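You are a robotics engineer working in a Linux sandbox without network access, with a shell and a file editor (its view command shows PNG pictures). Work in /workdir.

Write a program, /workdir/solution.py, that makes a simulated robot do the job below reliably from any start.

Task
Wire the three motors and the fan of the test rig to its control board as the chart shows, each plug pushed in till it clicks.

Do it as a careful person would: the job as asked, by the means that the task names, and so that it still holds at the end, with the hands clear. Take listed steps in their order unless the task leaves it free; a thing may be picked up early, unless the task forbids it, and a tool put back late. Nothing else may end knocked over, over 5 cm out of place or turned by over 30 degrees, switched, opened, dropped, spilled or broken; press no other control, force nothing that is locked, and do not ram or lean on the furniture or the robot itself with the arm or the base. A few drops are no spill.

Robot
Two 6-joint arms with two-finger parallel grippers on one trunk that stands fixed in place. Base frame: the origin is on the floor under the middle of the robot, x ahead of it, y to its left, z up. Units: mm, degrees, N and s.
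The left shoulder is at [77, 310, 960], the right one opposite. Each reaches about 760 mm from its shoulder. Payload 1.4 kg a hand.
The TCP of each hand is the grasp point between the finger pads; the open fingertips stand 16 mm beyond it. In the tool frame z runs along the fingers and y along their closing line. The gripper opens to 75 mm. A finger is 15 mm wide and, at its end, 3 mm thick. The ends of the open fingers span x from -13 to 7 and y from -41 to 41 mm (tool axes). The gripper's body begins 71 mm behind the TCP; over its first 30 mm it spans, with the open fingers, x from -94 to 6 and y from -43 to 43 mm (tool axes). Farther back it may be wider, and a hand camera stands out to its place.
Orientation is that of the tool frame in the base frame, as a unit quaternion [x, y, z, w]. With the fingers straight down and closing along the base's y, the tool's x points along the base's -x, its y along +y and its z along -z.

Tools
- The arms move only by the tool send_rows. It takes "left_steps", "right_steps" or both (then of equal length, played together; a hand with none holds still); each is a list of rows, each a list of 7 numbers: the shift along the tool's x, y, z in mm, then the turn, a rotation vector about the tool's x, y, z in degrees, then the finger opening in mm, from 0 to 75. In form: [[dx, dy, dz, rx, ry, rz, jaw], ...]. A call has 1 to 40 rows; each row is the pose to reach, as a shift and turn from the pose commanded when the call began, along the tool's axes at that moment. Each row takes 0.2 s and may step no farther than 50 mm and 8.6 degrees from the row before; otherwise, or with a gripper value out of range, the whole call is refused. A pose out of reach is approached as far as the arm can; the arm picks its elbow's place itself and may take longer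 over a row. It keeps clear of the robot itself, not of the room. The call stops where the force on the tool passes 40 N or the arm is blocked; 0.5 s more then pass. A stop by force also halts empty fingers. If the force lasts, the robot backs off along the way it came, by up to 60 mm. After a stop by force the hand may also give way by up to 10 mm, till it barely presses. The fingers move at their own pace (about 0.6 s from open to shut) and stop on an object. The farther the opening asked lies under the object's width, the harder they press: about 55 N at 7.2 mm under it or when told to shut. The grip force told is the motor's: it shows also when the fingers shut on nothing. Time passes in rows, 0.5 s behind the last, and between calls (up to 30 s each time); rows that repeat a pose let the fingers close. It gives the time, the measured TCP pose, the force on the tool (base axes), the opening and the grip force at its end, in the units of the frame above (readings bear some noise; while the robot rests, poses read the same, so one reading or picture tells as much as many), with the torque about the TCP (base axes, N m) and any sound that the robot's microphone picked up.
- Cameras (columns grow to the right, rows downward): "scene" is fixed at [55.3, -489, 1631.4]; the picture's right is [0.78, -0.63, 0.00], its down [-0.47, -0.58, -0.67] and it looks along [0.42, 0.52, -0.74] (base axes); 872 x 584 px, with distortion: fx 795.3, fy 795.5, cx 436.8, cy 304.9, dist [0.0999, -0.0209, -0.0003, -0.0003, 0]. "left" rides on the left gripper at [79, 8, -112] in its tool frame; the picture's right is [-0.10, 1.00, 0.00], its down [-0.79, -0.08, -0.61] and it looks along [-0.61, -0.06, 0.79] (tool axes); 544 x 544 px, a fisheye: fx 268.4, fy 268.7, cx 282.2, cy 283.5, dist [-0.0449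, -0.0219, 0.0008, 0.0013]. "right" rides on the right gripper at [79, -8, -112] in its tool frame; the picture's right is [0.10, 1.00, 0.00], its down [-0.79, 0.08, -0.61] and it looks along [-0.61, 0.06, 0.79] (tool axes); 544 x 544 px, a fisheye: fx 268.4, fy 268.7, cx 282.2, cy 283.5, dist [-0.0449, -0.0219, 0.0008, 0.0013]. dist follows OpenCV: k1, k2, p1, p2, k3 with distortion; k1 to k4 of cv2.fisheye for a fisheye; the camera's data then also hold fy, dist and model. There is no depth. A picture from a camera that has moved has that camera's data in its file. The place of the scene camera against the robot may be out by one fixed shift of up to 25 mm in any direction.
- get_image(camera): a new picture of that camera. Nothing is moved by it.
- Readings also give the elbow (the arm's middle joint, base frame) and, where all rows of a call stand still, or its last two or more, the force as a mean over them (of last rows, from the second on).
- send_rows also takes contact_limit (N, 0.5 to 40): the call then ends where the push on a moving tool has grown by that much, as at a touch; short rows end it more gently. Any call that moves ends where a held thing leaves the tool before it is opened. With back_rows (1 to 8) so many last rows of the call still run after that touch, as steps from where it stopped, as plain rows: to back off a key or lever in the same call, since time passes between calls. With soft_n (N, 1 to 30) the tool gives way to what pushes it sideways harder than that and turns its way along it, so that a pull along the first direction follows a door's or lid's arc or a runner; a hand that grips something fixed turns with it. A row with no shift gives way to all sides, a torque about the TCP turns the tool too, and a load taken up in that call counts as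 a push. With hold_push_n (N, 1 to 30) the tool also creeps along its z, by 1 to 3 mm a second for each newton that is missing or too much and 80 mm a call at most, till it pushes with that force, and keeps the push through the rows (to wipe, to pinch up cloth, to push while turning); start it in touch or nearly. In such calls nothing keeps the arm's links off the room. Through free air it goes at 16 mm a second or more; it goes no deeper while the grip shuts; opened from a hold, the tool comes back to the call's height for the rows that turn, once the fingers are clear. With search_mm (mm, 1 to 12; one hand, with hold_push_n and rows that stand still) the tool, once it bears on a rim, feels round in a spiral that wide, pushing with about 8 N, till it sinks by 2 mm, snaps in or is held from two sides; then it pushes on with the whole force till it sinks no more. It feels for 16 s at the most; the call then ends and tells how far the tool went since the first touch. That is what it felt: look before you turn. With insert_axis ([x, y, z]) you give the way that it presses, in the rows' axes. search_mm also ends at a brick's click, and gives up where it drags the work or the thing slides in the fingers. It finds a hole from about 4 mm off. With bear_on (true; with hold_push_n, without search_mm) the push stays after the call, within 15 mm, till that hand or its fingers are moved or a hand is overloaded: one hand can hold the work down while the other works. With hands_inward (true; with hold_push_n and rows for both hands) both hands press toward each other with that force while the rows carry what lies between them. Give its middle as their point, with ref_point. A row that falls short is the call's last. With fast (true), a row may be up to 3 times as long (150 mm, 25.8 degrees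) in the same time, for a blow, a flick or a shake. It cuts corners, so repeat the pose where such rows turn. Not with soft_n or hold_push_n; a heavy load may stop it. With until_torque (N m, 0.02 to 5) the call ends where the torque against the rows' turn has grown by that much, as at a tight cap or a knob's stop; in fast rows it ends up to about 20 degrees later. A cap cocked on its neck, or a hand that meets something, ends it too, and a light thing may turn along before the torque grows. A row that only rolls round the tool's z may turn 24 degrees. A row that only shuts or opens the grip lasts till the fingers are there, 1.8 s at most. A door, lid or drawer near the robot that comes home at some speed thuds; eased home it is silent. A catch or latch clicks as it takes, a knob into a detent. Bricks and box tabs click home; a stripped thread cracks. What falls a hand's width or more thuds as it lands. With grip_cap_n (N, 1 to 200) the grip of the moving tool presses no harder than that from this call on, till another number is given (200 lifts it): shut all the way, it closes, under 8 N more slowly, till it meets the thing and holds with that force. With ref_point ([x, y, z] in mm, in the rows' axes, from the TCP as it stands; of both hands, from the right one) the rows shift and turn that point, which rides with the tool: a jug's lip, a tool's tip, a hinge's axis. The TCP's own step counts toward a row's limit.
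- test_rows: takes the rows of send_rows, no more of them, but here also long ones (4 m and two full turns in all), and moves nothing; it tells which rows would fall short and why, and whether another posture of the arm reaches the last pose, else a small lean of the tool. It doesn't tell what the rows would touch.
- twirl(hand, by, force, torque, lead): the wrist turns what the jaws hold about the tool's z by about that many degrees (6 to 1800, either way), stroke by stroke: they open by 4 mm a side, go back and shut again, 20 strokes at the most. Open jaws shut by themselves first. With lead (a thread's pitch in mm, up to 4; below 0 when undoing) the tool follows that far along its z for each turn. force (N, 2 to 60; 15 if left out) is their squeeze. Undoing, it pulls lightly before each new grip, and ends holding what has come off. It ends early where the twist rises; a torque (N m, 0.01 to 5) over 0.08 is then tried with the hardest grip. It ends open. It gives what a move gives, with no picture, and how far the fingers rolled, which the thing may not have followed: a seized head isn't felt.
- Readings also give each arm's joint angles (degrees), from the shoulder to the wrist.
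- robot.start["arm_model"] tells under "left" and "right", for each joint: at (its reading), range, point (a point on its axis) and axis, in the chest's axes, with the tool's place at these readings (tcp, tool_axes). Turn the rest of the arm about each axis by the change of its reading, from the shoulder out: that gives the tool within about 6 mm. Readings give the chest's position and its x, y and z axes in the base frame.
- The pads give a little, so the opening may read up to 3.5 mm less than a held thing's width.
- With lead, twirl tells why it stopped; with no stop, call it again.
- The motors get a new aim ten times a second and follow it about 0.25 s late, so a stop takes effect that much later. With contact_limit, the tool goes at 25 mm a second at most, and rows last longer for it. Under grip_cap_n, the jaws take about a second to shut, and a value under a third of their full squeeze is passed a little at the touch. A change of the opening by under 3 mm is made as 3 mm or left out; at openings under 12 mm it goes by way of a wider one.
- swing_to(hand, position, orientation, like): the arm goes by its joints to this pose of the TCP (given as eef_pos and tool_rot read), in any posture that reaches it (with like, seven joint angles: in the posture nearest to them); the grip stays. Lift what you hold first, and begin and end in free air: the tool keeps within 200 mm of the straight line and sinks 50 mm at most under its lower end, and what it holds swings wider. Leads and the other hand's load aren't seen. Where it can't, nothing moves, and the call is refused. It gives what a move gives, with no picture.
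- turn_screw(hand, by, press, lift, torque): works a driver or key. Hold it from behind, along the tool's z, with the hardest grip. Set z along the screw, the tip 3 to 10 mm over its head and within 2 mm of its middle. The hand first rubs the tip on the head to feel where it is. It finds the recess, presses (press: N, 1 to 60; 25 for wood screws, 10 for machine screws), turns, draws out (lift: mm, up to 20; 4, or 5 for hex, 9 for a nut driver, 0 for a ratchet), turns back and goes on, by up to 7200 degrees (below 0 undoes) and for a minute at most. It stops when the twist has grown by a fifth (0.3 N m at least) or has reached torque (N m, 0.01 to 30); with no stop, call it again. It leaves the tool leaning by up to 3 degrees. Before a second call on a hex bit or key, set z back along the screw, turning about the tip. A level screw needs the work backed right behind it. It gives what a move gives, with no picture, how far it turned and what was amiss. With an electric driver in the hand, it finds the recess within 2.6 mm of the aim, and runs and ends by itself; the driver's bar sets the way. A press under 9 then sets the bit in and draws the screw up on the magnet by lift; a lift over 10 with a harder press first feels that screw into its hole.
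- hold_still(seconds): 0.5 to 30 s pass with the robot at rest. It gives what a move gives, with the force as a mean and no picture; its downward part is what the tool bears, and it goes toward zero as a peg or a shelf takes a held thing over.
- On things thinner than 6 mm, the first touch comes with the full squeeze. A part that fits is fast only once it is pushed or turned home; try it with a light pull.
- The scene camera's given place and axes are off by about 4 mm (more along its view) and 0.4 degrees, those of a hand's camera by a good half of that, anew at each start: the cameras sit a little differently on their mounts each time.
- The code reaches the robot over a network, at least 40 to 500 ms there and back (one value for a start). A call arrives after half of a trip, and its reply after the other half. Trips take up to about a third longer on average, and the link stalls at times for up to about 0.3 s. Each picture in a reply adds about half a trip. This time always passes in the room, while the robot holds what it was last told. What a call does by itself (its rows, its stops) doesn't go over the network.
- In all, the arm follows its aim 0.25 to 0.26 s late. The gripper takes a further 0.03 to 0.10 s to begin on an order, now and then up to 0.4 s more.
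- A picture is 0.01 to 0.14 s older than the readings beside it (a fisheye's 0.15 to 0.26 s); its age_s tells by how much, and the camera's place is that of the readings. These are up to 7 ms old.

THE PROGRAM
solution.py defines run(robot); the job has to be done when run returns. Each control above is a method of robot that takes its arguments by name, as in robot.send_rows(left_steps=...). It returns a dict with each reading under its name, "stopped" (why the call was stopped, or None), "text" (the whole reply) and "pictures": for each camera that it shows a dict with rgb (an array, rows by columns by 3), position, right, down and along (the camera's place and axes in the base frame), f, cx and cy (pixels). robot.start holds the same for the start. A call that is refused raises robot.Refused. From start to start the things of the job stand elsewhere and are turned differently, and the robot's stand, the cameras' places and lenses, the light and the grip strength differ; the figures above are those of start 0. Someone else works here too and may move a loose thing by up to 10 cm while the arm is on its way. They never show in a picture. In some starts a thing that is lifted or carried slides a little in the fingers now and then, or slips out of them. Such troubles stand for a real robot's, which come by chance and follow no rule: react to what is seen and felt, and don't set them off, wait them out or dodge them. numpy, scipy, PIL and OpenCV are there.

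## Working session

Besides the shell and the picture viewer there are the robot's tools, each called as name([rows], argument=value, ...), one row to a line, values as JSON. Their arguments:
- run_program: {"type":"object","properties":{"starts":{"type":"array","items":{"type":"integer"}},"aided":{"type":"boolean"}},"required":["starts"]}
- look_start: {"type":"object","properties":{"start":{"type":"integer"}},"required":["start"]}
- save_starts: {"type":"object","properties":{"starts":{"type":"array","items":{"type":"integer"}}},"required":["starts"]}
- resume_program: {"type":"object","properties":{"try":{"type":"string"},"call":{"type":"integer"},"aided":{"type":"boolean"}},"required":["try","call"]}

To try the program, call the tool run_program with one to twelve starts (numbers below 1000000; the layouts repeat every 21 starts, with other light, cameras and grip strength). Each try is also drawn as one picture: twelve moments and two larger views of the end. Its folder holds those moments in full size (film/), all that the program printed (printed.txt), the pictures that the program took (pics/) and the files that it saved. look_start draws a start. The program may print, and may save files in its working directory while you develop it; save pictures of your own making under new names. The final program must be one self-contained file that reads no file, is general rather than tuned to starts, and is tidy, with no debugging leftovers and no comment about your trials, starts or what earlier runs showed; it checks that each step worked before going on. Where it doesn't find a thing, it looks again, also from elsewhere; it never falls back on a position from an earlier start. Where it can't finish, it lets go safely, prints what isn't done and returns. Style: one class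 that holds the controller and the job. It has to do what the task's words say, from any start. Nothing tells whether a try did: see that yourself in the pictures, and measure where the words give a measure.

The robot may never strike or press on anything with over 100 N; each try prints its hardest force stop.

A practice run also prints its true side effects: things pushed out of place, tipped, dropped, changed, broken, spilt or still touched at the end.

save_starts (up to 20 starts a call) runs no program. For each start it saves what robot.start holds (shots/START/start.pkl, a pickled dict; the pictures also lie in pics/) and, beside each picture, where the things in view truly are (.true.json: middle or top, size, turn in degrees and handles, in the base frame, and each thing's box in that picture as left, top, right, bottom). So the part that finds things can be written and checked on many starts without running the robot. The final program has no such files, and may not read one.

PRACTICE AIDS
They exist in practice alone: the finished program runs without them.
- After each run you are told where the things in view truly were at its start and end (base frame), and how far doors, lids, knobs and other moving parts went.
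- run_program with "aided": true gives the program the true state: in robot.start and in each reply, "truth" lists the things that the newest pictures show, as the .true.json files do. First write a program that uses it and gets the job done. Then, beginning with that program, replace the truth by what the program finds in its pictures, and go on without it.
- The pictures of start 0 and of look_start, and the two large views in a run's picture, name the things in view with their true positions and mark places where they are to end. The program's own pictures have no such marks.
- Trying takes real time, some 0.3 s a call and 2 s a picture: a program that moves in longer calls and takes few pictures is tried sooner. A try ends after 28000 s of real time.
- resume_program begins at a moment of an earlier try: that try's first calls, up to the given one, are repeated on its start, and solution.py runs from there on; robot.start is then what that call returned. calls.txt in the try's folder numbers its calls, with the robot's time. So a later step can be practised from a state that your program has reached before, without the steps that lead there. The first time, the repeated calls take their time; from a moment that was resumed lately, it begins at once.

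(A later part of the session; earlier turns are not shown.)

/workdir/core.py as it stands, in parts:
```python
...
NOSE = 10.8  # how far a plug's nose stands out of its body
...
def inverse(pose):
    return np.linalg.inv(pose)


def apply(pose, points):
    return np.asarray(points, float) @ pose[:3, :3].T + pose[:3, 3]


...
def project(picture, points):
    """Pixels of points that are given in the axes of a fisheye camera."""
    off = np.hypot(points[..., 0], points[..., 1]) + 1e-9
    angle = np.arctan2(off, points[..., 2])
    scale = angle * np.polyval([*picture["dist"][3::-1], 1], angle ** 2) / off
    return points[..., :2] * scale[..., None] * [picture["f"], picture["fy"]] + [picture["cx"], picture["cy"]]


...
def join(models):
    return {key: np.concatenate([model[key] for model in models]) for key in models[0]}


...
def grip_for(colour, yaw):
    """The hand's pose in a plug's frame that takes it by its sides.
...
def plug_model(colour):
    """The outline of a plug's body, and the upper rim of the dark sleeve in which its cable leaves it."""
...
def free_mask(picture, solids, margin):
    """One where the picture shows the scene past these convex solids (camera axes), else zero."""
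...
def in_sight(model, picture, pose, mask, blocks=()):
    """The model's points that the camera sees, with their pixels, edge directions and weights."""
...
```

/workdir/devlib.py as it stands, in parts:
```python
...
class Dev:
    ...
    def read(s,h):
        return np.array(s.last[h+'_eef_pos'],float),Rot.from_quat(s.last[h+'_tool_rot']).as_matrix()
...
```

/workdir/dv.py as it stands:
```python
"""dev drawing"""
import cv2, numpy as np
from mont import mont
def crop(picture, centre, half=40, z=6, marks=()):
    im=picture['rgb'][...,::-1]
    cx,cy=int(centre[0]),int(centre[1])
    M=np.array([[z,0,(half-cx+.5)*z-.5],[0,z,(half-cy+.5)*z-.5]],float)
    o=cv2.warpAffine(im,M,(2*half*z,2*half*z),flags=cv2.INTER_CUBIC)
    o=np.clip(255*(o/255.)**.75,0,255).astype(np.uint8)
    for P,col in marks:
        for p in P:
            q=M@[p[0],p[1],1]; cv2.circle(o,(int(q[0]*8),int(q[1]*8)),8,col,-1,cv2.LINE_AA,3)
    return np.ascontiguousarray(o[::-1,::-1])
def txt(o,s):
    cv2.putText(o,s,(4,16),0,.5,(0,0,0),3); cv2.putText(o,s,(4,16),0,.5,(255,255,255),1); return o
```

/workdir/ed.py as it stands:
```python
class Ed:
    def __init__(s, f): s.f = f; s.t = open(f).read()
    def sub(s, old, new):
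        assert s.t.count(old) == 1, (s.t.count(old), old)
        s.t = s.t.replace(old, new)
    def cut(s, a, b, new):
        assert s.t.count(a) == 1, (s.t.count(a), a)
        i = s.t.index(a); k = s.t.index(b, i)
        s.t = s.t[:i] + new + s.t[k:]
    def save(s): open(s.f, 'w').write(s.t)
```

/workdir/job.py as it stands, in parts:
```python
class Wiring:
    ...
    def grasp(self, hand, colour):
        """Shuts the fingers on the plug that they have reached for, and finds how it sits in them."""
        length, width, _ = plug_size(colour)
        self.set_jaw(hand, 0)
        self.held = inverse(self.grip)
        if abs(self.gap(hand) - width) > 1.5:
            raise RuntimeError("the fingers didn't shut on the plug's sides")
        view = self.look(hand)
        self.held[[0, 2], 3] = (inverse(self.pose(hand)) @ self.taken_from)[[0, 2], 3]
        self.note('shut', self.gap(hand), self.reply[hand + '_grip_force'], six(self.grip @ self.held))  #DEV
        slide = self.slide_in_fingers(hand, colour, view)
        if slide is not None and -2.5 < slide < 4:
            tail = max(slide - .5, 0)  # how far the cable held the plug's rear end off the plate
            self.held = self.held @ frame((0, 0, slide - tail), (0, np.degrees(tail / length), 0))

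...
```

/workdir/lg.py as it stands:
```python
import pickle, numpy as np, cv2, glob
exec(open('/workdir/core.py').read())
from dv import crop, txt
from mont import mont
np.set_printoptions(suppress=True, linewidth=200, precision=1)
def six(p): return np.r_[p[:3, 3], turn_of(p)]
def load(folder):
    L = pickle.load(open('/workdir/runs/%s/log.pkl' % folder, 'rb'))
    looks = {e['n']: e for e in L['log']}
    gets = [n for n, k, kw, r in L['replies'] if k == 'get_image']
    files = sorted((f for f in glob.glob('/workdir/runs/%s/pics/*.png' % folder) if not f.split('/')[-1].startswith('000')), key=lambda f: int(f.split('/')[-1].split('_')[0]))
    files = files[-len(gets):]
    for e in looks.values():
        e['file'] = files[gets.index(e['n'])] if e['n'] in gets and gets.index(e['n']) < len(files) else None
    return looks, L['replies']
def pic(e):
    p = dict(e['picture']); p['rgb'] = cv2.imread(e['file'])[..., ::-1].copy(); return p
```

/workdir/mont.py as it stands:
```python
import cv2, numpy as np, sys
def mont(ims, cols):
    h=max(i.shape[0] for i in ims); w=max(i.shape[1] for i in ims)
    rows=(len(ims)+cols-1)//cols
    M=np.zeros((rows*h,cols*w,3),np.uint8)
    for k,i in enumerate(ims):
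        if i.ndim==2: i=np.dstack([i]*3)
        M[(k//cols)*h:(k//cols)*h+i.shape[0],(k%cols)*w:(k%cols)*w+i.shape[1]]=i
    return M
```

```bash
cd /workdir && awk '$1>=283 && $1<=412' runs/030_start33/trace.txt | cut -c1-150; python st.py 030 029
```

```text
283 0.74 DROP at [ 36.1 -12.6  45.1]
283 0.74 trouble board Z the plug has slipped out of the fingers
288 0.91 socket board Z 0.0 -2.0 0.0
288 0.91 blob blue 399 [  21.7 -126.    -4.4] 0.85
288 0.91 blob blue 459 [ 37.8 -15.4   0.4] 0.6
290 0.88 down 60 0.95 plug [ 38.3 -15.6  -1.7] err [ 0.7 -4.2  2.1 -0.4  0.1  2.1]
292 0.83 down 28 0.93 plug [ 37.7 -15.8  -1.4] err [ 1.4 -1.6  0.1 -0.3 -0.3  0. ]
294 0.80 down 12 0.98 plug [ 36.9 -15.4  -0.2] err [ 1.   0.  -1.  -0.2 -0.3 -1.6]
296 0.74 down 0 1.0 plug [ 36.5 -15.6  -0.9] err [-1.2  2.1  0.9  0.2 -0.1  0.6]
298 0.76 shut 16.1 56.0 [ 0.6  0.  -1.8  0.   0.   0. ]
298 0.76 held 16.1 -0.1 1.2 0.79
301 0.84 held 16.1 0.1 -0.4 0.72
303 0.80 held 16.1 0.0 0.1 0.89
303 0.80 near 26 [-1.1  2.   3.2] [-0.1 -0.4  0.1] [-0.2, 0.2, -0.2]
305 0.83 held 16.1 -0.2 0.0 0.71
305 0.83 near 16 [ 1.3  1.  -1.9] [ 0.1 -0.4 -0.1] [1.2, -0.1, 0.0]
307 0.85 held 16.1 0.3 -0.0 0.72
307 0.85 near 8 [0.5 0.5 0.4] [ 0.3 -0.7 -0. ] [-0.3, -0.7, 0.6]
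309 0.85 held 16.1 0.2 -0.0 0.72
309 0.85 near 3 [-0.3  1.5 -0.3] [ 0.3 -0.7  0. ] [-0.3, -0.9, 0.5]
312 0.86 tip [ 0.4 -0.1 -0.7] [ 0.6 -1.   0.1] [-7.9, 1.0, -2.0] False
315 0.85 tip [ 0.4 -0.1 -0.8] [ 1.2 -0.5  0.5] [-1.0, 0.5, -0.4] False
319 0.95 brace [-17 130   0] [-18.9 128.2  21.6   0.3   0.2  -0.7]
321 0.95 braced [7.2, -1.3, 23.6]
323 0.95 push 12 0.9 [-10.3, -0.04, 0.05] False
324 0.95 push 14 1.8 [-12.68, 0.09, -1.02] False
325 0.95 push 16 2.5 [-12.98, 0.45, -0.56] False
326 0.95 push 18 3.7 [-14.82, -0.11, -0.97] False
327 0.95 push 20 4.8 [-16.25, 0.88, -0.21] False
328 0.95 push 22 5.0 [-18.83, -0.01, 1.78] False
329 0.95 push 24 4.9 [-20.3, 0.26, 5.01] False
330 0.95 push 26 4.5 [-22.37, 0.27, 6.24] False
331 0.95 push 28 4.4 [-24.16, 0.82, 9.72] False
332 0.95 push 30 4.7 [-25.02, 0.28, 13.67] False
333 0.95 push 32 5.2 [-28.26, 1.44, 16.83] False
333 0.95 result right 32 32 False
344 0.40 LOST rig
344 0.40 trouble board Z the rig isn't in sight
346 0.88 lay 5395 [ 36.5 -15.6  -0.9] [ 15 -34   0]
353 0.89 socket board Z 0.0 -2.0 0.0
353 0.89 blob blue 457 [ 27.7 -33.5  -0.9] 0.61
353 0.89 blob blue 431 [  35.1 -129.4   -6.6] 0.91
355 0.87 down 60 0.93 plug [ 28.  -33.9  -3.3] err [ 4.8 -2.   1.1  0.2  0.2  2.2]
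357 0.76 down 28 0.95 plug [ 26.8 -34.   -3.7] err [ 1.1 -0.3 -0.1 -0.3 -1.   0.6]
359 0.72 down 12 0.95 plug [ 26.3 -33.8  -2.7] err [-1.6 -1.6 -2.2 -0.5  0.1 -1.3]
361 0.71 down 0 0.9 plug [ 26.3 -33.8  -1.9] err [-1.2  1.1  1.   0.3  0.2 -0.6]
363 0.71 shut 16.1 55.9 [ 0.5  0.  -1.3  0.   0.   0. ]
363 0.71 held 16.1 -0.1 0.9 0.79
366 0.84 held 16.1 0.1 -0.4 0.72
368 0.77 held 16.1 -0.0 -0.0 0.82
368 0.77 near 26 [-1.6  1.7 -1.2] [-0.2 -0.2  0.1] [-0.4, 0.6, 0.6]
370 0.81 held 16.1 0.0 -0.0 0.82
370 0.81 near 16 [1.  0.7 1.1] [-0.  -0.8  0.1] [-1.2, 0.0, -0.8]
372 0.84 held 16.1 0.0 -0.0 0.69
372 0.84 near 8 [-0.4  1.5 -0.1] [-0.  -0.9  0.1] [-0.2, -0.6, -0.9]
374 0.87 held 16.1 0.4 -0.1 0.72
374 0.87 near 3 [-0.2  0.1  0. ] [ 0.1 -0.8  0.1] [-0.9, 0.5, -0.2]
377 0.86 tip [ 1.2  0.2 -0.6] [ 0.7 -0.7  0.2] [-9.0, 0.2, 0.1] False
380 0.86 tip [ 1.2  0.1 -0.6] [1.  0.2 0.6] [-1.0, -0.2, 2.2] False
384 0.91 brace [-19 130   0] [-21.2 127.6  22.8  -0.1   0.2  -0.8]
386 0.91 braced [6.4, -3.0, 24.8]
388 0.91 push 12 0.8 [-12.5, -0.28, 1.64] False
389 0.91 push 14 2.1 [-12.87, 0.77, 0.05] False
390 0.91 push 16 3.0 [-15.19, 0.47, 1.51] False
391 0.91 push 18 4.5 [-15.28, 1.01, -0.89] False
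392 0.91 push 20 6.3 [-14.13, 1.01, -4.51] False
393 !! send_rows None snap
393 0.91 push 22 8.2 [-18.24, 1.24, -1.97] True
393 0.91 result right 32 22 True
400 0.87 tip [ 6.9  0.1 -0.6] [1.8 0.8 0.7] [-1.8, -0.8, 2.7] True
404 0.91 socket board Z 1.0 -3.2 0.8
406 0.84 socket motor Z 0.0 -3.5 0.3
406 0.84 blob blue 433 [  36.2 -129.9   -6.3] 0.83
408 0.83 down 60 0.99 plug [  35.7 -130.1   -6.8] err [ 1.8 -1.8  1.6 -0.3 -0.7  0.6]
410 0.79 down 28 1.0 plug [  35.6 -130.2   -6.9] err [ 1.4  0.5 -0.7  0.1 -0.1 -0.1]
412 0.77 down 12 0.96 plug [  35.4 -130.1   -6.7] err [-0.5 -0.   0.5 -0.2 -0.2 -0.3]
029_start29 29 0.92 trouble motor X the plug is no longer where it was
029_start31 152 !! send_rows None thud
030_start33 20 0.81 trouble motor X the plug has slipped out of the fingers
030_start33 79 0.74 trouble board X the plug has slipped out of the fingers
030_start33 137 0.78 trouble motor Y the plug has slipped out of the fingers
030_start33 209 0.71 trouble board Y the plug has slipped out of the fingers
030_start33 283 0.74 trouble board Z the plug has slipped out of the fingers
030_start33 344 0.40 LOST rig
030_start33 344 0.40 trouble board Z the rig isn't in sight
030_start33 420 0.80 trouble motor Z the plug has slipped out of the fingers
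030_start33 490 0.69 trouble board FAN the plug has slipped out of the fingers
030_start34 20 0.82 trouble motor X the plug has slipped out of the fingers
030_start34 78 0.76 trouble board X the plug has slipped out of the fingers
030_start34 136 0.76 trouble motor Y the plug has slipped out of the fingers
030_start34 194 0.76 trouble board Y the plug has slipped out of the fingers
030_start34 255 0.77 trouble board Z the plug has slipped out of the fingers
030_start34 313 0.83 trouble motor Z the plug has slipped out of the fingers
030_start34 373 0.76 trouble board FAN the plug has slipped out of the fingers
030_start35 20 0.87 trouble motor X the plug has slipped out of the fingers
030_start35 75 0.82 trouble board X the plug has slipped out of the fingers
030_start35 133 0.80 trouble motor Y the plug has slipped out of the fingers
030_start35 189 0.78 trouble board Y the plug has slipped out of the fingers
030_start35 250 0.82 trouble board Z the plug has slipped out of the fingers
030_start35 307 0.82 trouble motor Z the plug has slipped out of the fingers
030_start35 362 0.73 trouble board FAN the plug has slipped out of the fingers
030_start36 20 0.88 trouble motor X the plug has slipped out of the fingers
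030_start36 76 0.86 trouble board X the plug has slipped out of the fingers
030_start36 131 0.79 trouble motor Y the plug has slipped out of the fingers
030_start36 191 0.83 trouble board Y the plug has slipped out of the fingers
030_start36 199 0.96 trouble board Y the plug is no longer where it was
030_start36 283 0.80 trouble board Z the plug has slipped out of the fingers
030_start36 338 0.82 trouble motor Z the plug has slipped out of the fingers
030_start36 392 0.75 trouble board FAN the plug has slipped out of the fingers
030_start37 20 0.86 trouble motor X the plug has slipped out of the fingers
030_start37 81 0.87 trouble board X the plug has slipped out of the fingers
030_start37 146 0.73 trouble motor Y the plug has slipped out of the fingers
030_start37 217 0.79 trouble board Y the plug has slipped out of the fingers
030_start37 283 0.81 trouble board Z the plug has slipped out of the fingers
030_start37 352 0.82 trouble motor Z the plug has slipped out of the fingers
030_start37 422 0.77 trouble board FAN the plug has slipped out of the fingers
030_start38 20 0.83 trouble motor X the plug has slipped out of the fingers
030_start38 80 0.76 trouble board X the plug has slipped out of the fingers
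030_start38 138 0.83 trouble motor Y the plug has slipped out of the fingers
030_start38 196 0.76 trouble board Y the plug has slipped out of the fingers
030_start38 253 0.74 trouble board Z the plug has slipped out of the fingers
030_start38 310 0.80 trouble motor Z the plug has slipped out of the fingers
030_start38 384 0.73 trouble board FAN the plug has slipped out of the fingers
calib share   n=20 med 0.96 worst ['0.83 38:4', '0.88 31:4', '0.88 36:4', '0.89 34:3', '0.91 32:4']
rig share     n=2522 med 0.87 worst ['0.40 33:344', '0.40 33:344', '0.64 38:399', '0.64 38:399', '0.66 34:390']
empty share   n=140 med -0.00 worst ['-0.38 34:318', '-0.36 33:424', '-0.36 36:324', '-0.35 32:271', '-0.35 37:356']
blob share    n=218 med 0.87 worst ['0.34 36:199', '0.38 29:29', '0.43 36:211', '0.45 29:38', '0.50 32:156']
blob area     n=218 med 468.00 worst ['338.00 32:337', '360.00 30:338', '372.00 29:364', '373.00 38:389', '380.00 29:368']
down share    n=467 med 0.96 worst ['0.05 36:205', '0.09 36:197', '0.18 32:334', '0.36 29:34', '0.41 29:27']
gap           n=122 med -0.10 worst ['-0.70 37:418', '-0.70 37:437', '-0.60 29:378', '-0.60 29:396', '-0.60 34:390']
grip          n=122 med 56.20 worst ['52.30 31:343', '52.60 34:369', '52.70 31:206', '52.70 34:16', '52.70 34:74']
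held |z|      n=477 med -0.10 worst ['-6.90 32:349', '-5.40 29:49', '-3.50 30:176', '-3.20 36:223', '-2.90 30:350']
held share    n=477 med 0.86 worst ['0.44 31:180', '0.45 29:378', '0.47 33:445', '0.51 31:172', '0.51 31:178']
entered tip   n=85 med 2.50 worst ['0.40 33:312', '0.40 33:315', '0.80 38:167', '0.90 34:106', '1.00 34:164']
entered off   n=85 med -0.36 worst ['-1.50 34:404', '-1.40 34:412', '-1.08 29:82', '-0.98 30:49', '-0.85 34:49']
seated tip    n=70 med 7.70 worst ['5.70 37:402', '6.10 38:174', '6.40 34:174', '6.40 36:425', '6.50 31:90']
socket depth  n=140 med -2.60 worst ['-4.30 30:258', '-4.30 31:379', '-3.90 31:58', '-3.80 36:441', '-3.70 31:194']
socket share  n=140 med 0.94 worst ['0.53 33:549', '0.65 33:547', '0.65 38:448', '0.66 31:377', '0.68 30:403']
```

```bash
cd /workdir && cat > v6.py <<'E'
from lg import *
import sys
ims=[]
for a in sys.argv[1:]:
    folder, ns = a.split(':'); looks, replies = load(folder)
    for n in map(int, ns.split(',')):
        n = min(k for k in looks if k >= n); e = looks[n]; p = pic(e)
        held = e['held'] if e['held'] is not None else inverse(grip_for(e['colour'], 0))
        seen = inverse(e['mount']) @ held
        part = in_sight(plug_model(e['colour']), p, seen, free_mask(p, [], 2))
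        nose = project(p, apply(seen, [(NOSE, -6, 3), (NOSE, 6, 3), (NOSE,0,3)]))
        ims.append(txt(crop(p, project(p, apply(seen, (-8, 0, 0))), 45, 4, [(part['pixel'][::3], (255, 255, 255)), (nose, (0, 255, 255))]), '%s %d' % (folder[-2:], n)))
cv2.imwrite('view/a.png', mont(ims, 4))
E
python v6.py 030_start33:298,301,309,312,315,344,363,366,374,377,380,400; python - <<'E'
exec(open('/workdir/lg.py').read())
looks,rep=load('030_start33')
for n,k,kw,r in rep:
    if 331<=n<=346 and k=='send_rows': print(n,list(kw),np.array(r['right_eef_pos']),r['right_contact_force'],np.array(r['left_eef_pos']),r['left_contact_force'])
E
```

```text
331 ['right_steps'] [ 468.1 -155.6  798.9] [-22.6, 1.7, 10.2] [376.1 -16.7 766.3] [5.5, -1.2, 24.6]
332 ['right_steps'] [ 468.3 -155.7  798.2] [-24.3, 0.4, 13.3] [376.2 -16.7 766.2] [5.0, -1.0, 25.0]
333 ['right_steps'] [ 468.5 -156.2  797.7] [-26.5, 1.0, 16.3] [376.3 -16.7 766.2] [3.7, -0.8, 24.8]
334 ['right_steps'] [ 464.  -152.9  796.7] [-3.9, 1.5, 3.9] [375.8 -16.6 766.5] [5.6, -1.1, 24.5]
335 ['right_steps'] [ 463.6 -152.   797.1] [0.3, 0.6, 0.9] [375.7 -16.6 766.5] [7.0, -1.2, 24.1]
336 ['right_steps'] [ 461.3 -149.5  797.1] [10.3, 3.9, -6.3] [375.6 -16.4 766.6] [6.4, 0.6, 22.4]
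337 ['right_steps'] [ 450.9 -150.7  797.5] [15.9, 3.6, -10.4] [369.5 -16.9 766.9] [6.2, -1.1, 23.9]
338 ['right_steps'] [ 404.2 -154.9  786.7] [0.9, 0.4, -0.9] [358.7 -16.4 766.5] [3.2, -1.5, 26.2]
339 ['right_steps'] [ 404.1 -156.2  785.7] [0.0, -0.2, -0.7] [358.7 -16.4 766.5] [2.2, -1.4, 25.4]
340 ['left_steps'] [ 404.1 -156.1  785.8] [0.0, 0.0, 0.1] [366.8 -20.4 778.8] [0.6, 0.5, 6.0]
341 ['left_steps'] [ 404.1 -156.1  785.8] [0.0, 0.4, -0.1] [368.7 -18.8 779.5] [-0.4, -0.1, 1.4]
342 ['left_steps'] [ 404.1 -156.1  785.8] [-0.5, 0.4, 0.2] [365.6 -18.4 886.3] [0.0, -0.3, -1.4]
343 ['left_steps'] [ 404.1 -156.1  785.8] [-0.1, 0.5, -0.4] [299.4 276.9 960.6] [0.4, 0.4, -0.1]
345 ['right_steps'] [ 402.3 -157.2  838. ] [0.1, 0.5, -0.9] [299.4 276.7 960.6] [0.7, -0.6, -0.6]
```

View /workdir/view/a.png

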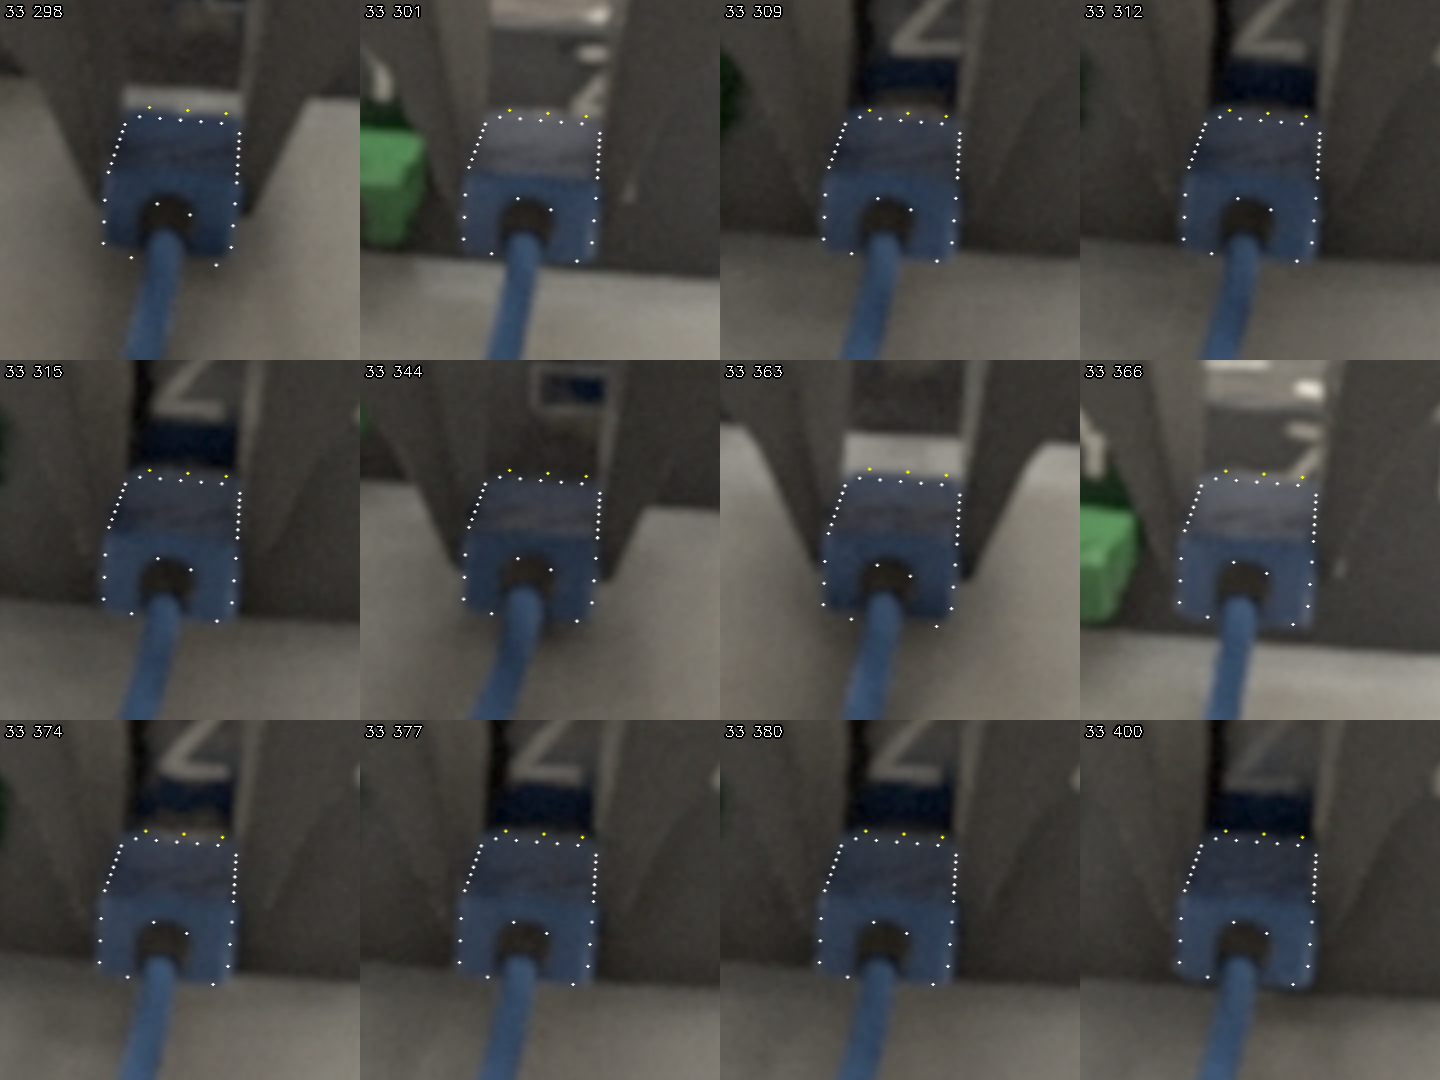

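```bash
cd /workdir && python - <<'E'
from ed import Ed
e=Ed('job.py')
e.sub("tail = max(slide - .5, 0)  # how far the cable held the plug's rear end off the plate","tail = slide if slide > 1.4 else 0  # the cable held the plug's rear end off the plate")
e.save()
E
cat > build.py <<'E'
import ast, re
text = ''.join(l for l in (open('core.py').read() + open('job.py').read()).splitlines(True) if not l.rstrip().endswith('#DEV'))
open('solution.py', 'w').write(text)
tree = ast.parse(text)
for i, l in enumerate(text.split('\n'), 1):
    if len(l) > 120: print('long', i, len(l))
loads = {n.id for n in ast.walk(tree) if isinstance(n, ast.Name) and isinstance(n.ctx, ast.Load)}
attrs = {n.attr for n in ast.walk(tree) if isinstance(n, ast.Attribute) and isinstance(n.ctx, ast.Load)}
for n in ast.walk(tree):
    if isinstance(n, ast.FunctionDef):
        if n.name not in loads | attrs: print('unused def', n.name)
        inner = {m.id for m in ast.walk(n) if isinstance(m, ast.Name) and isinstance(m.ctx, ast.Load)}
        for a in n.args.args:
            if a.arg not in inner: print('unused arg', n.name, a.arg)
        for m in ast.walk(n):
            if isinstance(m, ast.Name) and isinstance(m.ctx, ast.Store) and m.id not in inner and m.id != '_': print('unused var', n.name, m.id)
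    if isinstance(n, ast.Attribute) and isinstance(n.ctx, ast.Store) and n.attr not in attrs: print('unused attr', n.attr)
    if isinstance(n, ast.Name) and isinstance(n.ctx, ast.Store) and n.id not in loads and n.id != '_': print('unused', n.id)
print(len(text.split('\n')), 'lines')
E
python build.py; sed -n 350,620p solution.py
```

```text
long 36 121
long 861 123
unused def __init__
1014 lines
def scores(picture, part, poses, mask, blur):
    """How well the edges in `part` would suit the picture at each of these poses."""
    image = cv2.GaussianBlur(picture["rgb"].astype(np.float32), (0, 0), blur)
    pixels = project(picture, part["at"] @ poses[:, :3, :3].transpose(0, 2, 1) + poses[:, None, :3, 3])
    step = 1.5 * blur * part["normal"]
    contrast = np.einsum("hnc,nc->hn", sample(image, pixels - step) - sample(image, pixels + step), part["tint"])
    return (np.clip(contrast, -10, 20) * sample(mask, pixels)) @ (part["weight"] * (part["line"] == 0))


class Wiring:
    """The controller of both arms and the job that they do.

    A step that doesn't work out raises RuntimeError. The hands are then freed and that plug is begun anew.
    """

    def __init__(self, robot):
        self.robot = robot
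        self.reply = robot.start
        self.model = rig_model()
        self.rig = frame((420, 0, PLATE_HEIGHT))
        self.aim = {hand: self.reading(hand) for hand in HANDS}
        self.jaw = {hand: self.gap(hand) for hand in HANDS}
        self.mount = {hand: inverse(self.aim[hand]) @ self.camera(robot.start["pictures"][hand]) for hand in HANDS}
        self.offset = {hand: np.zeros(3) for hand in HANDS}
        self.twist = {hand: np.eye(4) for hand in HANDS}
        self.sightings = {hand: [] for hand in HANDS}
        self.working = None  # the hand that is over the rig
        self.held = None  # the pose of the plug in that hand
        self.grip = None  # how that hand was meant to hold it
        self.taken_from = None
        self.clicked = False
        self.rig_slides = False
        self.latched = set()  # the sockets whose click was heard
        self.plugged = []

    # Readings and moves

    def reading(self, hand):
        """The hand's pose in the base frame, as its motors tell it."""
        turn = Rotation.from_quat(self.reply[hand + "_tool_rot"]).as_rotvec(degrees=True)
        return frame(self.reply[hand + "_eef_pos"], turn)

    def gap(self, hand):
        return self.reply[hand + "_finger_gap"]

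    def pose(self, hand):
        """The hand's true pose in the rig's frame: its reading, put right by the last look."""
        return frame(self.offset[hand]) @ inverse(self.rig) @ self.reading(hand) @ self.twist[hand]

    def as_read(self, hand, pose):
        """What the motors would tell at this true pose in the rig's frame."""
        return self.rig @ frame(-self.offset[hand]) @ pose @ inverse(self.twist[hand])

    def follow(self, hand, path):
        """Commands these poses in the base frame, a row for each. Tells whether nothing stopped the hand."""
        ways = [inverse(self.aim[hand]) @ pose for pose in path]
        rows = [[*map(float, way[:3, 3]), *map(float, turn_of(way)), float(self.jaw[hand])] for way in ways]
        self.reply = self.robot.send_rows(**{hand + "_steps": rows})
        self.aim[hand] = path[-1]
        if self.reply["stopped"]:
            self.aim = {name: self.reading(name) for name in HANDS}
        self.listen(self.reply)
        return not self.reply["stopped"]

    def listen(self, reply):
        self.clicked |= any(sound in str(reply.get("heard")) for sound in ("snap", "click"))

    def glide(self, hand, goal, pace=30, rest=1):
        """Takes the command straight to a pose in the base frame, at `pace` mm a row, and rests there."""
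        start = self.aim[hand]
        way = inverse(start) @ goal
        count = int(np.ceil(max(np.linalg.norm(way[:3, 3]) / pace, np.linalg.norm(turn_of(way)) / 6, 1e-6)))
        parts = np.linspace(0, 1, min(count, 40 - rest) + 1)[1:]
        self.follow(hand, [start @ frame(part * way[:3, 3], part * turn_of(way)) for part in parts] + [goal] * rest)

    def send(self, hand, goal, **options):
        """Moves the hand to a pose in the base frame. The way counts from where it has really got to."""
        self.aim[hand] = self.reading(hand)
        self.glide(hand, goal, **options)

    def move(self, hand, goal, **options):
        """Moves the hand to a true pose in the rig's frame."""
        self.send(hand, self.as_read(hand, goal), **options)

    def shift(self, hand, way, **options):
        self.move(hand, frame(way) @ self.pose(hand), **options)

    def set_jaw(self, hand, opening):
        self.jaw[hand] = opening
        self.glide(hand, self.aim[hand], rest=2)

    def spring(self, hand, point, axes):
        """A function that gives the command at which the soft joints press with a force, from where the hand is.

        The force acts at this point of the tool and is told in these axes (tool frame).
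        """
        model, angles = self.robot.start["arm_model"][hand], np.array(self.reply[hand + "_joint angles"])
        tool, jacobian = arm_at(model, angles)
        chest = self.aim[hand] @ inverse(tool)

        def command(force):
            force = axes[:3, :3] @ force
            torques = jacobian.T @ np.r_[tool[:3, :3] @ force, tool[:3, :3] @ np.cross(point, force) / 1000]
            return chest @ arm_at(model, angles + np.degrees(torques / JOINT_STIFFNESS))[0]
        return command

    def relax(self, hand):
        """Takes the command of a hand that presses back to where the hand is."""
        for _ in range(2):
            if np.linalg.norm((self.aim[hand] - self.reading(hand))[:3, 3]) > 2.5:
                self.glide(hand, self.reading(hand), pace=12, rest=0)

    def rise(self, hand, height):
        """Takes the hand up to this height over the plate, if it is lower."""
        if self.pose(hand)[2, 3] < height - 10:
            self.shift(hand, (0, 0, height - self.pose(hand)[2, 3]), rest=0)

    def park(self, hand):
        self.rise(hand, 130)
        self.jaw[hand] = 75
        self.send(hand, frame((300, HANDS[hand] * 280, 960), (0, -10, 0)) @ FINGERS_DOWN)

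    def choose_hand(self, y):
        """The hand for work at this place along the rig. The other one gets out of its way."""
        side = apply(self.rig, (60, y, 0))[1]
        hand = self.working if self.working and abs(side) < 15 else "left" if side > 0 else "right"
        if self.working not in (None, hand):
            self.park(self.working)
        self.working = hand
        return hand

    # Seeing the rig

    @staticmethod
    def camera(picture):
        axes = np.array([picture["right"], picture["down"], picture["along"]], float).T
        return frame(picture["position"], Rotation.from_matrix(axes).as_rotvec(degrees=True))

    def picture(self, hand):
        reply = self.robot.get_image(camera=hand)
        self.listen(reply)
        return reply["pictures"][hand]

    def calibrate(self, hand, picture):
        """Finds by the fingers' outlines where the camera sits on the hand. Tells whether it did."""
        mount = self.mount[hand]
        state, share, _ = fit(picture, finger_model(self.gap(hand)), lambda x: inverse(mount @ frame(x[:3], x[3:])),
                              (1.5, 1.5, 2.5, .15, .15, .15), (10, 6, 4, 2, 2), free_mask(picture, [], 2))
        if share > .5:
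            self.mount[hand] = mount @ frame(state[:3], state[3:])
        return share > .5

    def hand_parts(self, hand):
        """The convex parts of both hands and of the held plug, in the axes of this hand's camera."""
        to_camera = inverse(self.pose(hand) @ self.mount[hand])
        parts = [apply(to_camera @ self.pose(name), solid) for name in HANDS for solid in hand_solids(self.gap(name))]
        if self.held is not None:
            plug = to_camera @ self.pose(self.working) @ self.held
            parts.append(apply(plug, corners_of((-32, -9, -7), (NOSE, 9, 7))))
        return parts

    def seated_boxes(self):
        return [apply(socket_at(name), [(-32, -10, -8), (1, 10, 8)]) for name in self.plugged]

    def match_rig(self, hand, picture, mask, guess, spread, radii):
        """Fits the hand's true pose from a guess. Gives the pose and the share of edges that match."""
        state, share, _ = fit(picture, self.model, lambda x: inverse(guess @ frame(x[:3], x[3:]) @ self.mount[hand]),
                              np.repeat(spread, 3), radii, mask, rig_blocks() + self.seated_boxes())
        return guess @ frame(state[:3], state[3:]), share

    def turned_to_rig(self, hand, picture, mask, guess):
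        """The guess, with the camera turned so that the rig's edges suit the picture best."""
        seen = inverse(guess @ self.mount[hand])
        part = pick(in_sight(self.model, picture, seen, mask, rig_blocks()), slice(None, None, 3))
        turns = np.mgrid[-9:10, -9:10, -6:7:2].reshape(3, -1).T
        poses = np.tile(np.eye(4), (len(turns), 1, 1))
        poses[:, :3, :3] = Rotation.from_rotvec(turns, degrees=True).as_matrix()
        poses = poses @ seen
        return inverse(self.mount[hand] @ poses[scores(picture, part, poses, mask, 2).argmax()])

    def shifted_to_rig(self, hand, picture, mask):
        """Guesses of the hand's pose for the likeliest places of the rig on the table."""
        guesses = []
        shifts = np.mgrid[-200:201:10, -400:401:10, 0:1].reshape(3, -1).T
        for yaw in range(-24, 25, 6):
            rig = frame((420, self.reading(hand)[1, 3] / 2, PLATE_HEIGHT), (0, 0, yaw))
            seen = inverse(self.reading(hand) @ self.mount[hand]) @ rig
            part = pick(in_sight(self.model, picture, seen, np.ones_like(mask)), slice(None, None, 4))
            poses = np.tile(seen, (len(shifts), 1, 1))
            poses[:, :3, 3] += shifts @ seen[:3, :3].T
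            score = scores(picture, part, poses, mask, 4)
            guesses.append((score.max(), inverse(self.mount[hand] @ poses[score.argmax()])))
        return [guess for _, guess in sorted(guesses, key=lambda pair: -pair[0])[:3]]

    def look(self, hand, picture=None):
        """Takes a picture and finds the hand's true pose in it. Gives the view."""
        picture = picture or self.picture(hand)
        mask = free_mask(picture, self.hand_parts(hand), 4)
        guess, known = self.pose(hand), any(self.sightings.values())
        pose, share = guess, 0
        if self.sightings[hand]:
            pose, share = self.match_rig(hand, picture, mask, guess, (4, 2), (8, 5, 3, 2, 2))
        for wide in ([False] if known else []) + [True]:
            if share < .7:
                for start in self.shifted_to_rig(hand, picture, mask) if wide else [guess]:
                    start = self.turned_to_rig(hand, picture, mask, start)
                    trial = self.match_rig(hand, picture, mask, start, (25, 6), (12, 12, 8, 8, 5, 3, 2, 2))
                    pose, share = max((pose, share), trial, key=lambda pair: pair[1])
        if share < .55:
            raise RuntimeError("the rig isn't in sight")
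        self.note_sighting(hand, pose)
        return dict(picture=picture, colours=without_shade(picture), seen=inverse(pose @ self.mount[hand]),
                    mask=free_mask(picture, self.hand_parts(hand), 2))

    def note_sighting(self, hand, pose):
        """Renews the rig's place in the base frame and what the hand's readings are off by."""
        reading = self.reading(hand)
        if self.sightings[hand] and np.linalg.norm((pose - self.pose(hand))[:3, 3]) > 25:
            self.sightings = {name: [] for name in HANDS}
        self.sightings[hand].append((reading, pose))
        pairs = [pair for pairs in self.sightings.values() for pair in pairs]
        read, true = (np.array([complex(*pair[k][:2, 3]) for pair in pairs]) for k in (0, 1))
        by_axes = np.mean([np.exp(1j * np.radians(heading(a @ inverse(b)))) for a, b in pairs])
        turn = np.mean((read - read.mean()) * (true - true.mean()).conj()) + 20 ** 2 * by_axes
        middle = read.mean() - true.mean() * turn / abs(turn)
        self.rig = frame((middle.real, middle.imag, PLATE_HEIGHT), (0, 0, np.angle(turn, deg=True)))
        for name in HANDS:
            if self.sightings[name]:
                reading, pose = self.sightings[name][-1]
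                reading = inverse(self.rig) @ reading
                self.offset[name] = (pose - reading)[:3, 3]
                self.twist[name] = frame(turn=turn_of(inverse(reading) @ pose))

    # Seeing the plugs

    def from_above(self, view, height):
        """A 1 mm grid over the plate and round it: its points, their pixels and which of them the view shows.

        Also gives the picture's hue, saturation and brightness, measured against the plate's colour.
        """
        grid = np.mgrid[-230:78, -450:451, 0:1].squeeze().transpose(1, 2, 0) + (0, 0, height)
        points = apply(view["seen"], grid)
        pixels = project(view["picture"], points)
        seated = [apply(view["seen"], corners_of(*box)) for box in self.seated_boxes()]
        shown = (sample(view["mask"] * free_mask(view["picture"], seated, 2), pixels) > .5) & (points[..., 2] > 0)
        plate = shown & (abs(grid[..., 1]) < 320) & (grid[..., 0] > -135)
        image = view["picture"]["rgb"].astype(np.float32)
        grey = np.median(sample(image, pixels[plate]) if plate.any() else image.reshape(-1, 3), 0)
        return grid, pixels, shown, cv2.split(cv2.cvtColor(image / np.maximum(grey, 1), cv2.COLOR_RGB2HSV))

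    def bare_spots(self, view, room):
        """The points of the plate round which the view shows so much free room."""
        grid, pixels, shown, (_, fullness, value) = self.from_above(view, 0)
        bare = shown & (sample(fullness, pixels) < .2) & (sample(value, pixels) > .5)
        return grid[cv2.distanceTransform(bare.astype(np.uint8), cv2.DIST_L2, 3) > room]

    def lying_plugs(self, view, colour):
        """The poses of this colour's loose plugs in a view, in the rig's frame, from left to right."""
        grid, pixels, shown, hsv = self.from_above(view, plug_size(colour)[2])
        paint = paint_in(hsv, colour)
        bodies = cv2.morphologyEx((shown & (sample(paint, pixels) > .5)).astype(np.uint8), cv2.MORPH_OPEN,
                                  cv2.getStructuringElement(cv2.MORPH_ELLIPSE, (11, 11)))
        _, _, stats, centres = cv2.connectedComponentsWithStats(bodies)
        plugs = []
        for (column, row), area in zip(centres[1:], stats[1:, cv2.CC_STAT_AREA]):
            if 150 < area < 1500:
                guess = self.rough_plug(view, colour, grid[round(row), round(column)], paint, hsv[2])
                plug, share = self.match_plug(view, colour, guess)
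                if share > .4:
                    plugs.append(plug)
        return sorted(plugs, key=lambda plug: -plug[1, 3])
```

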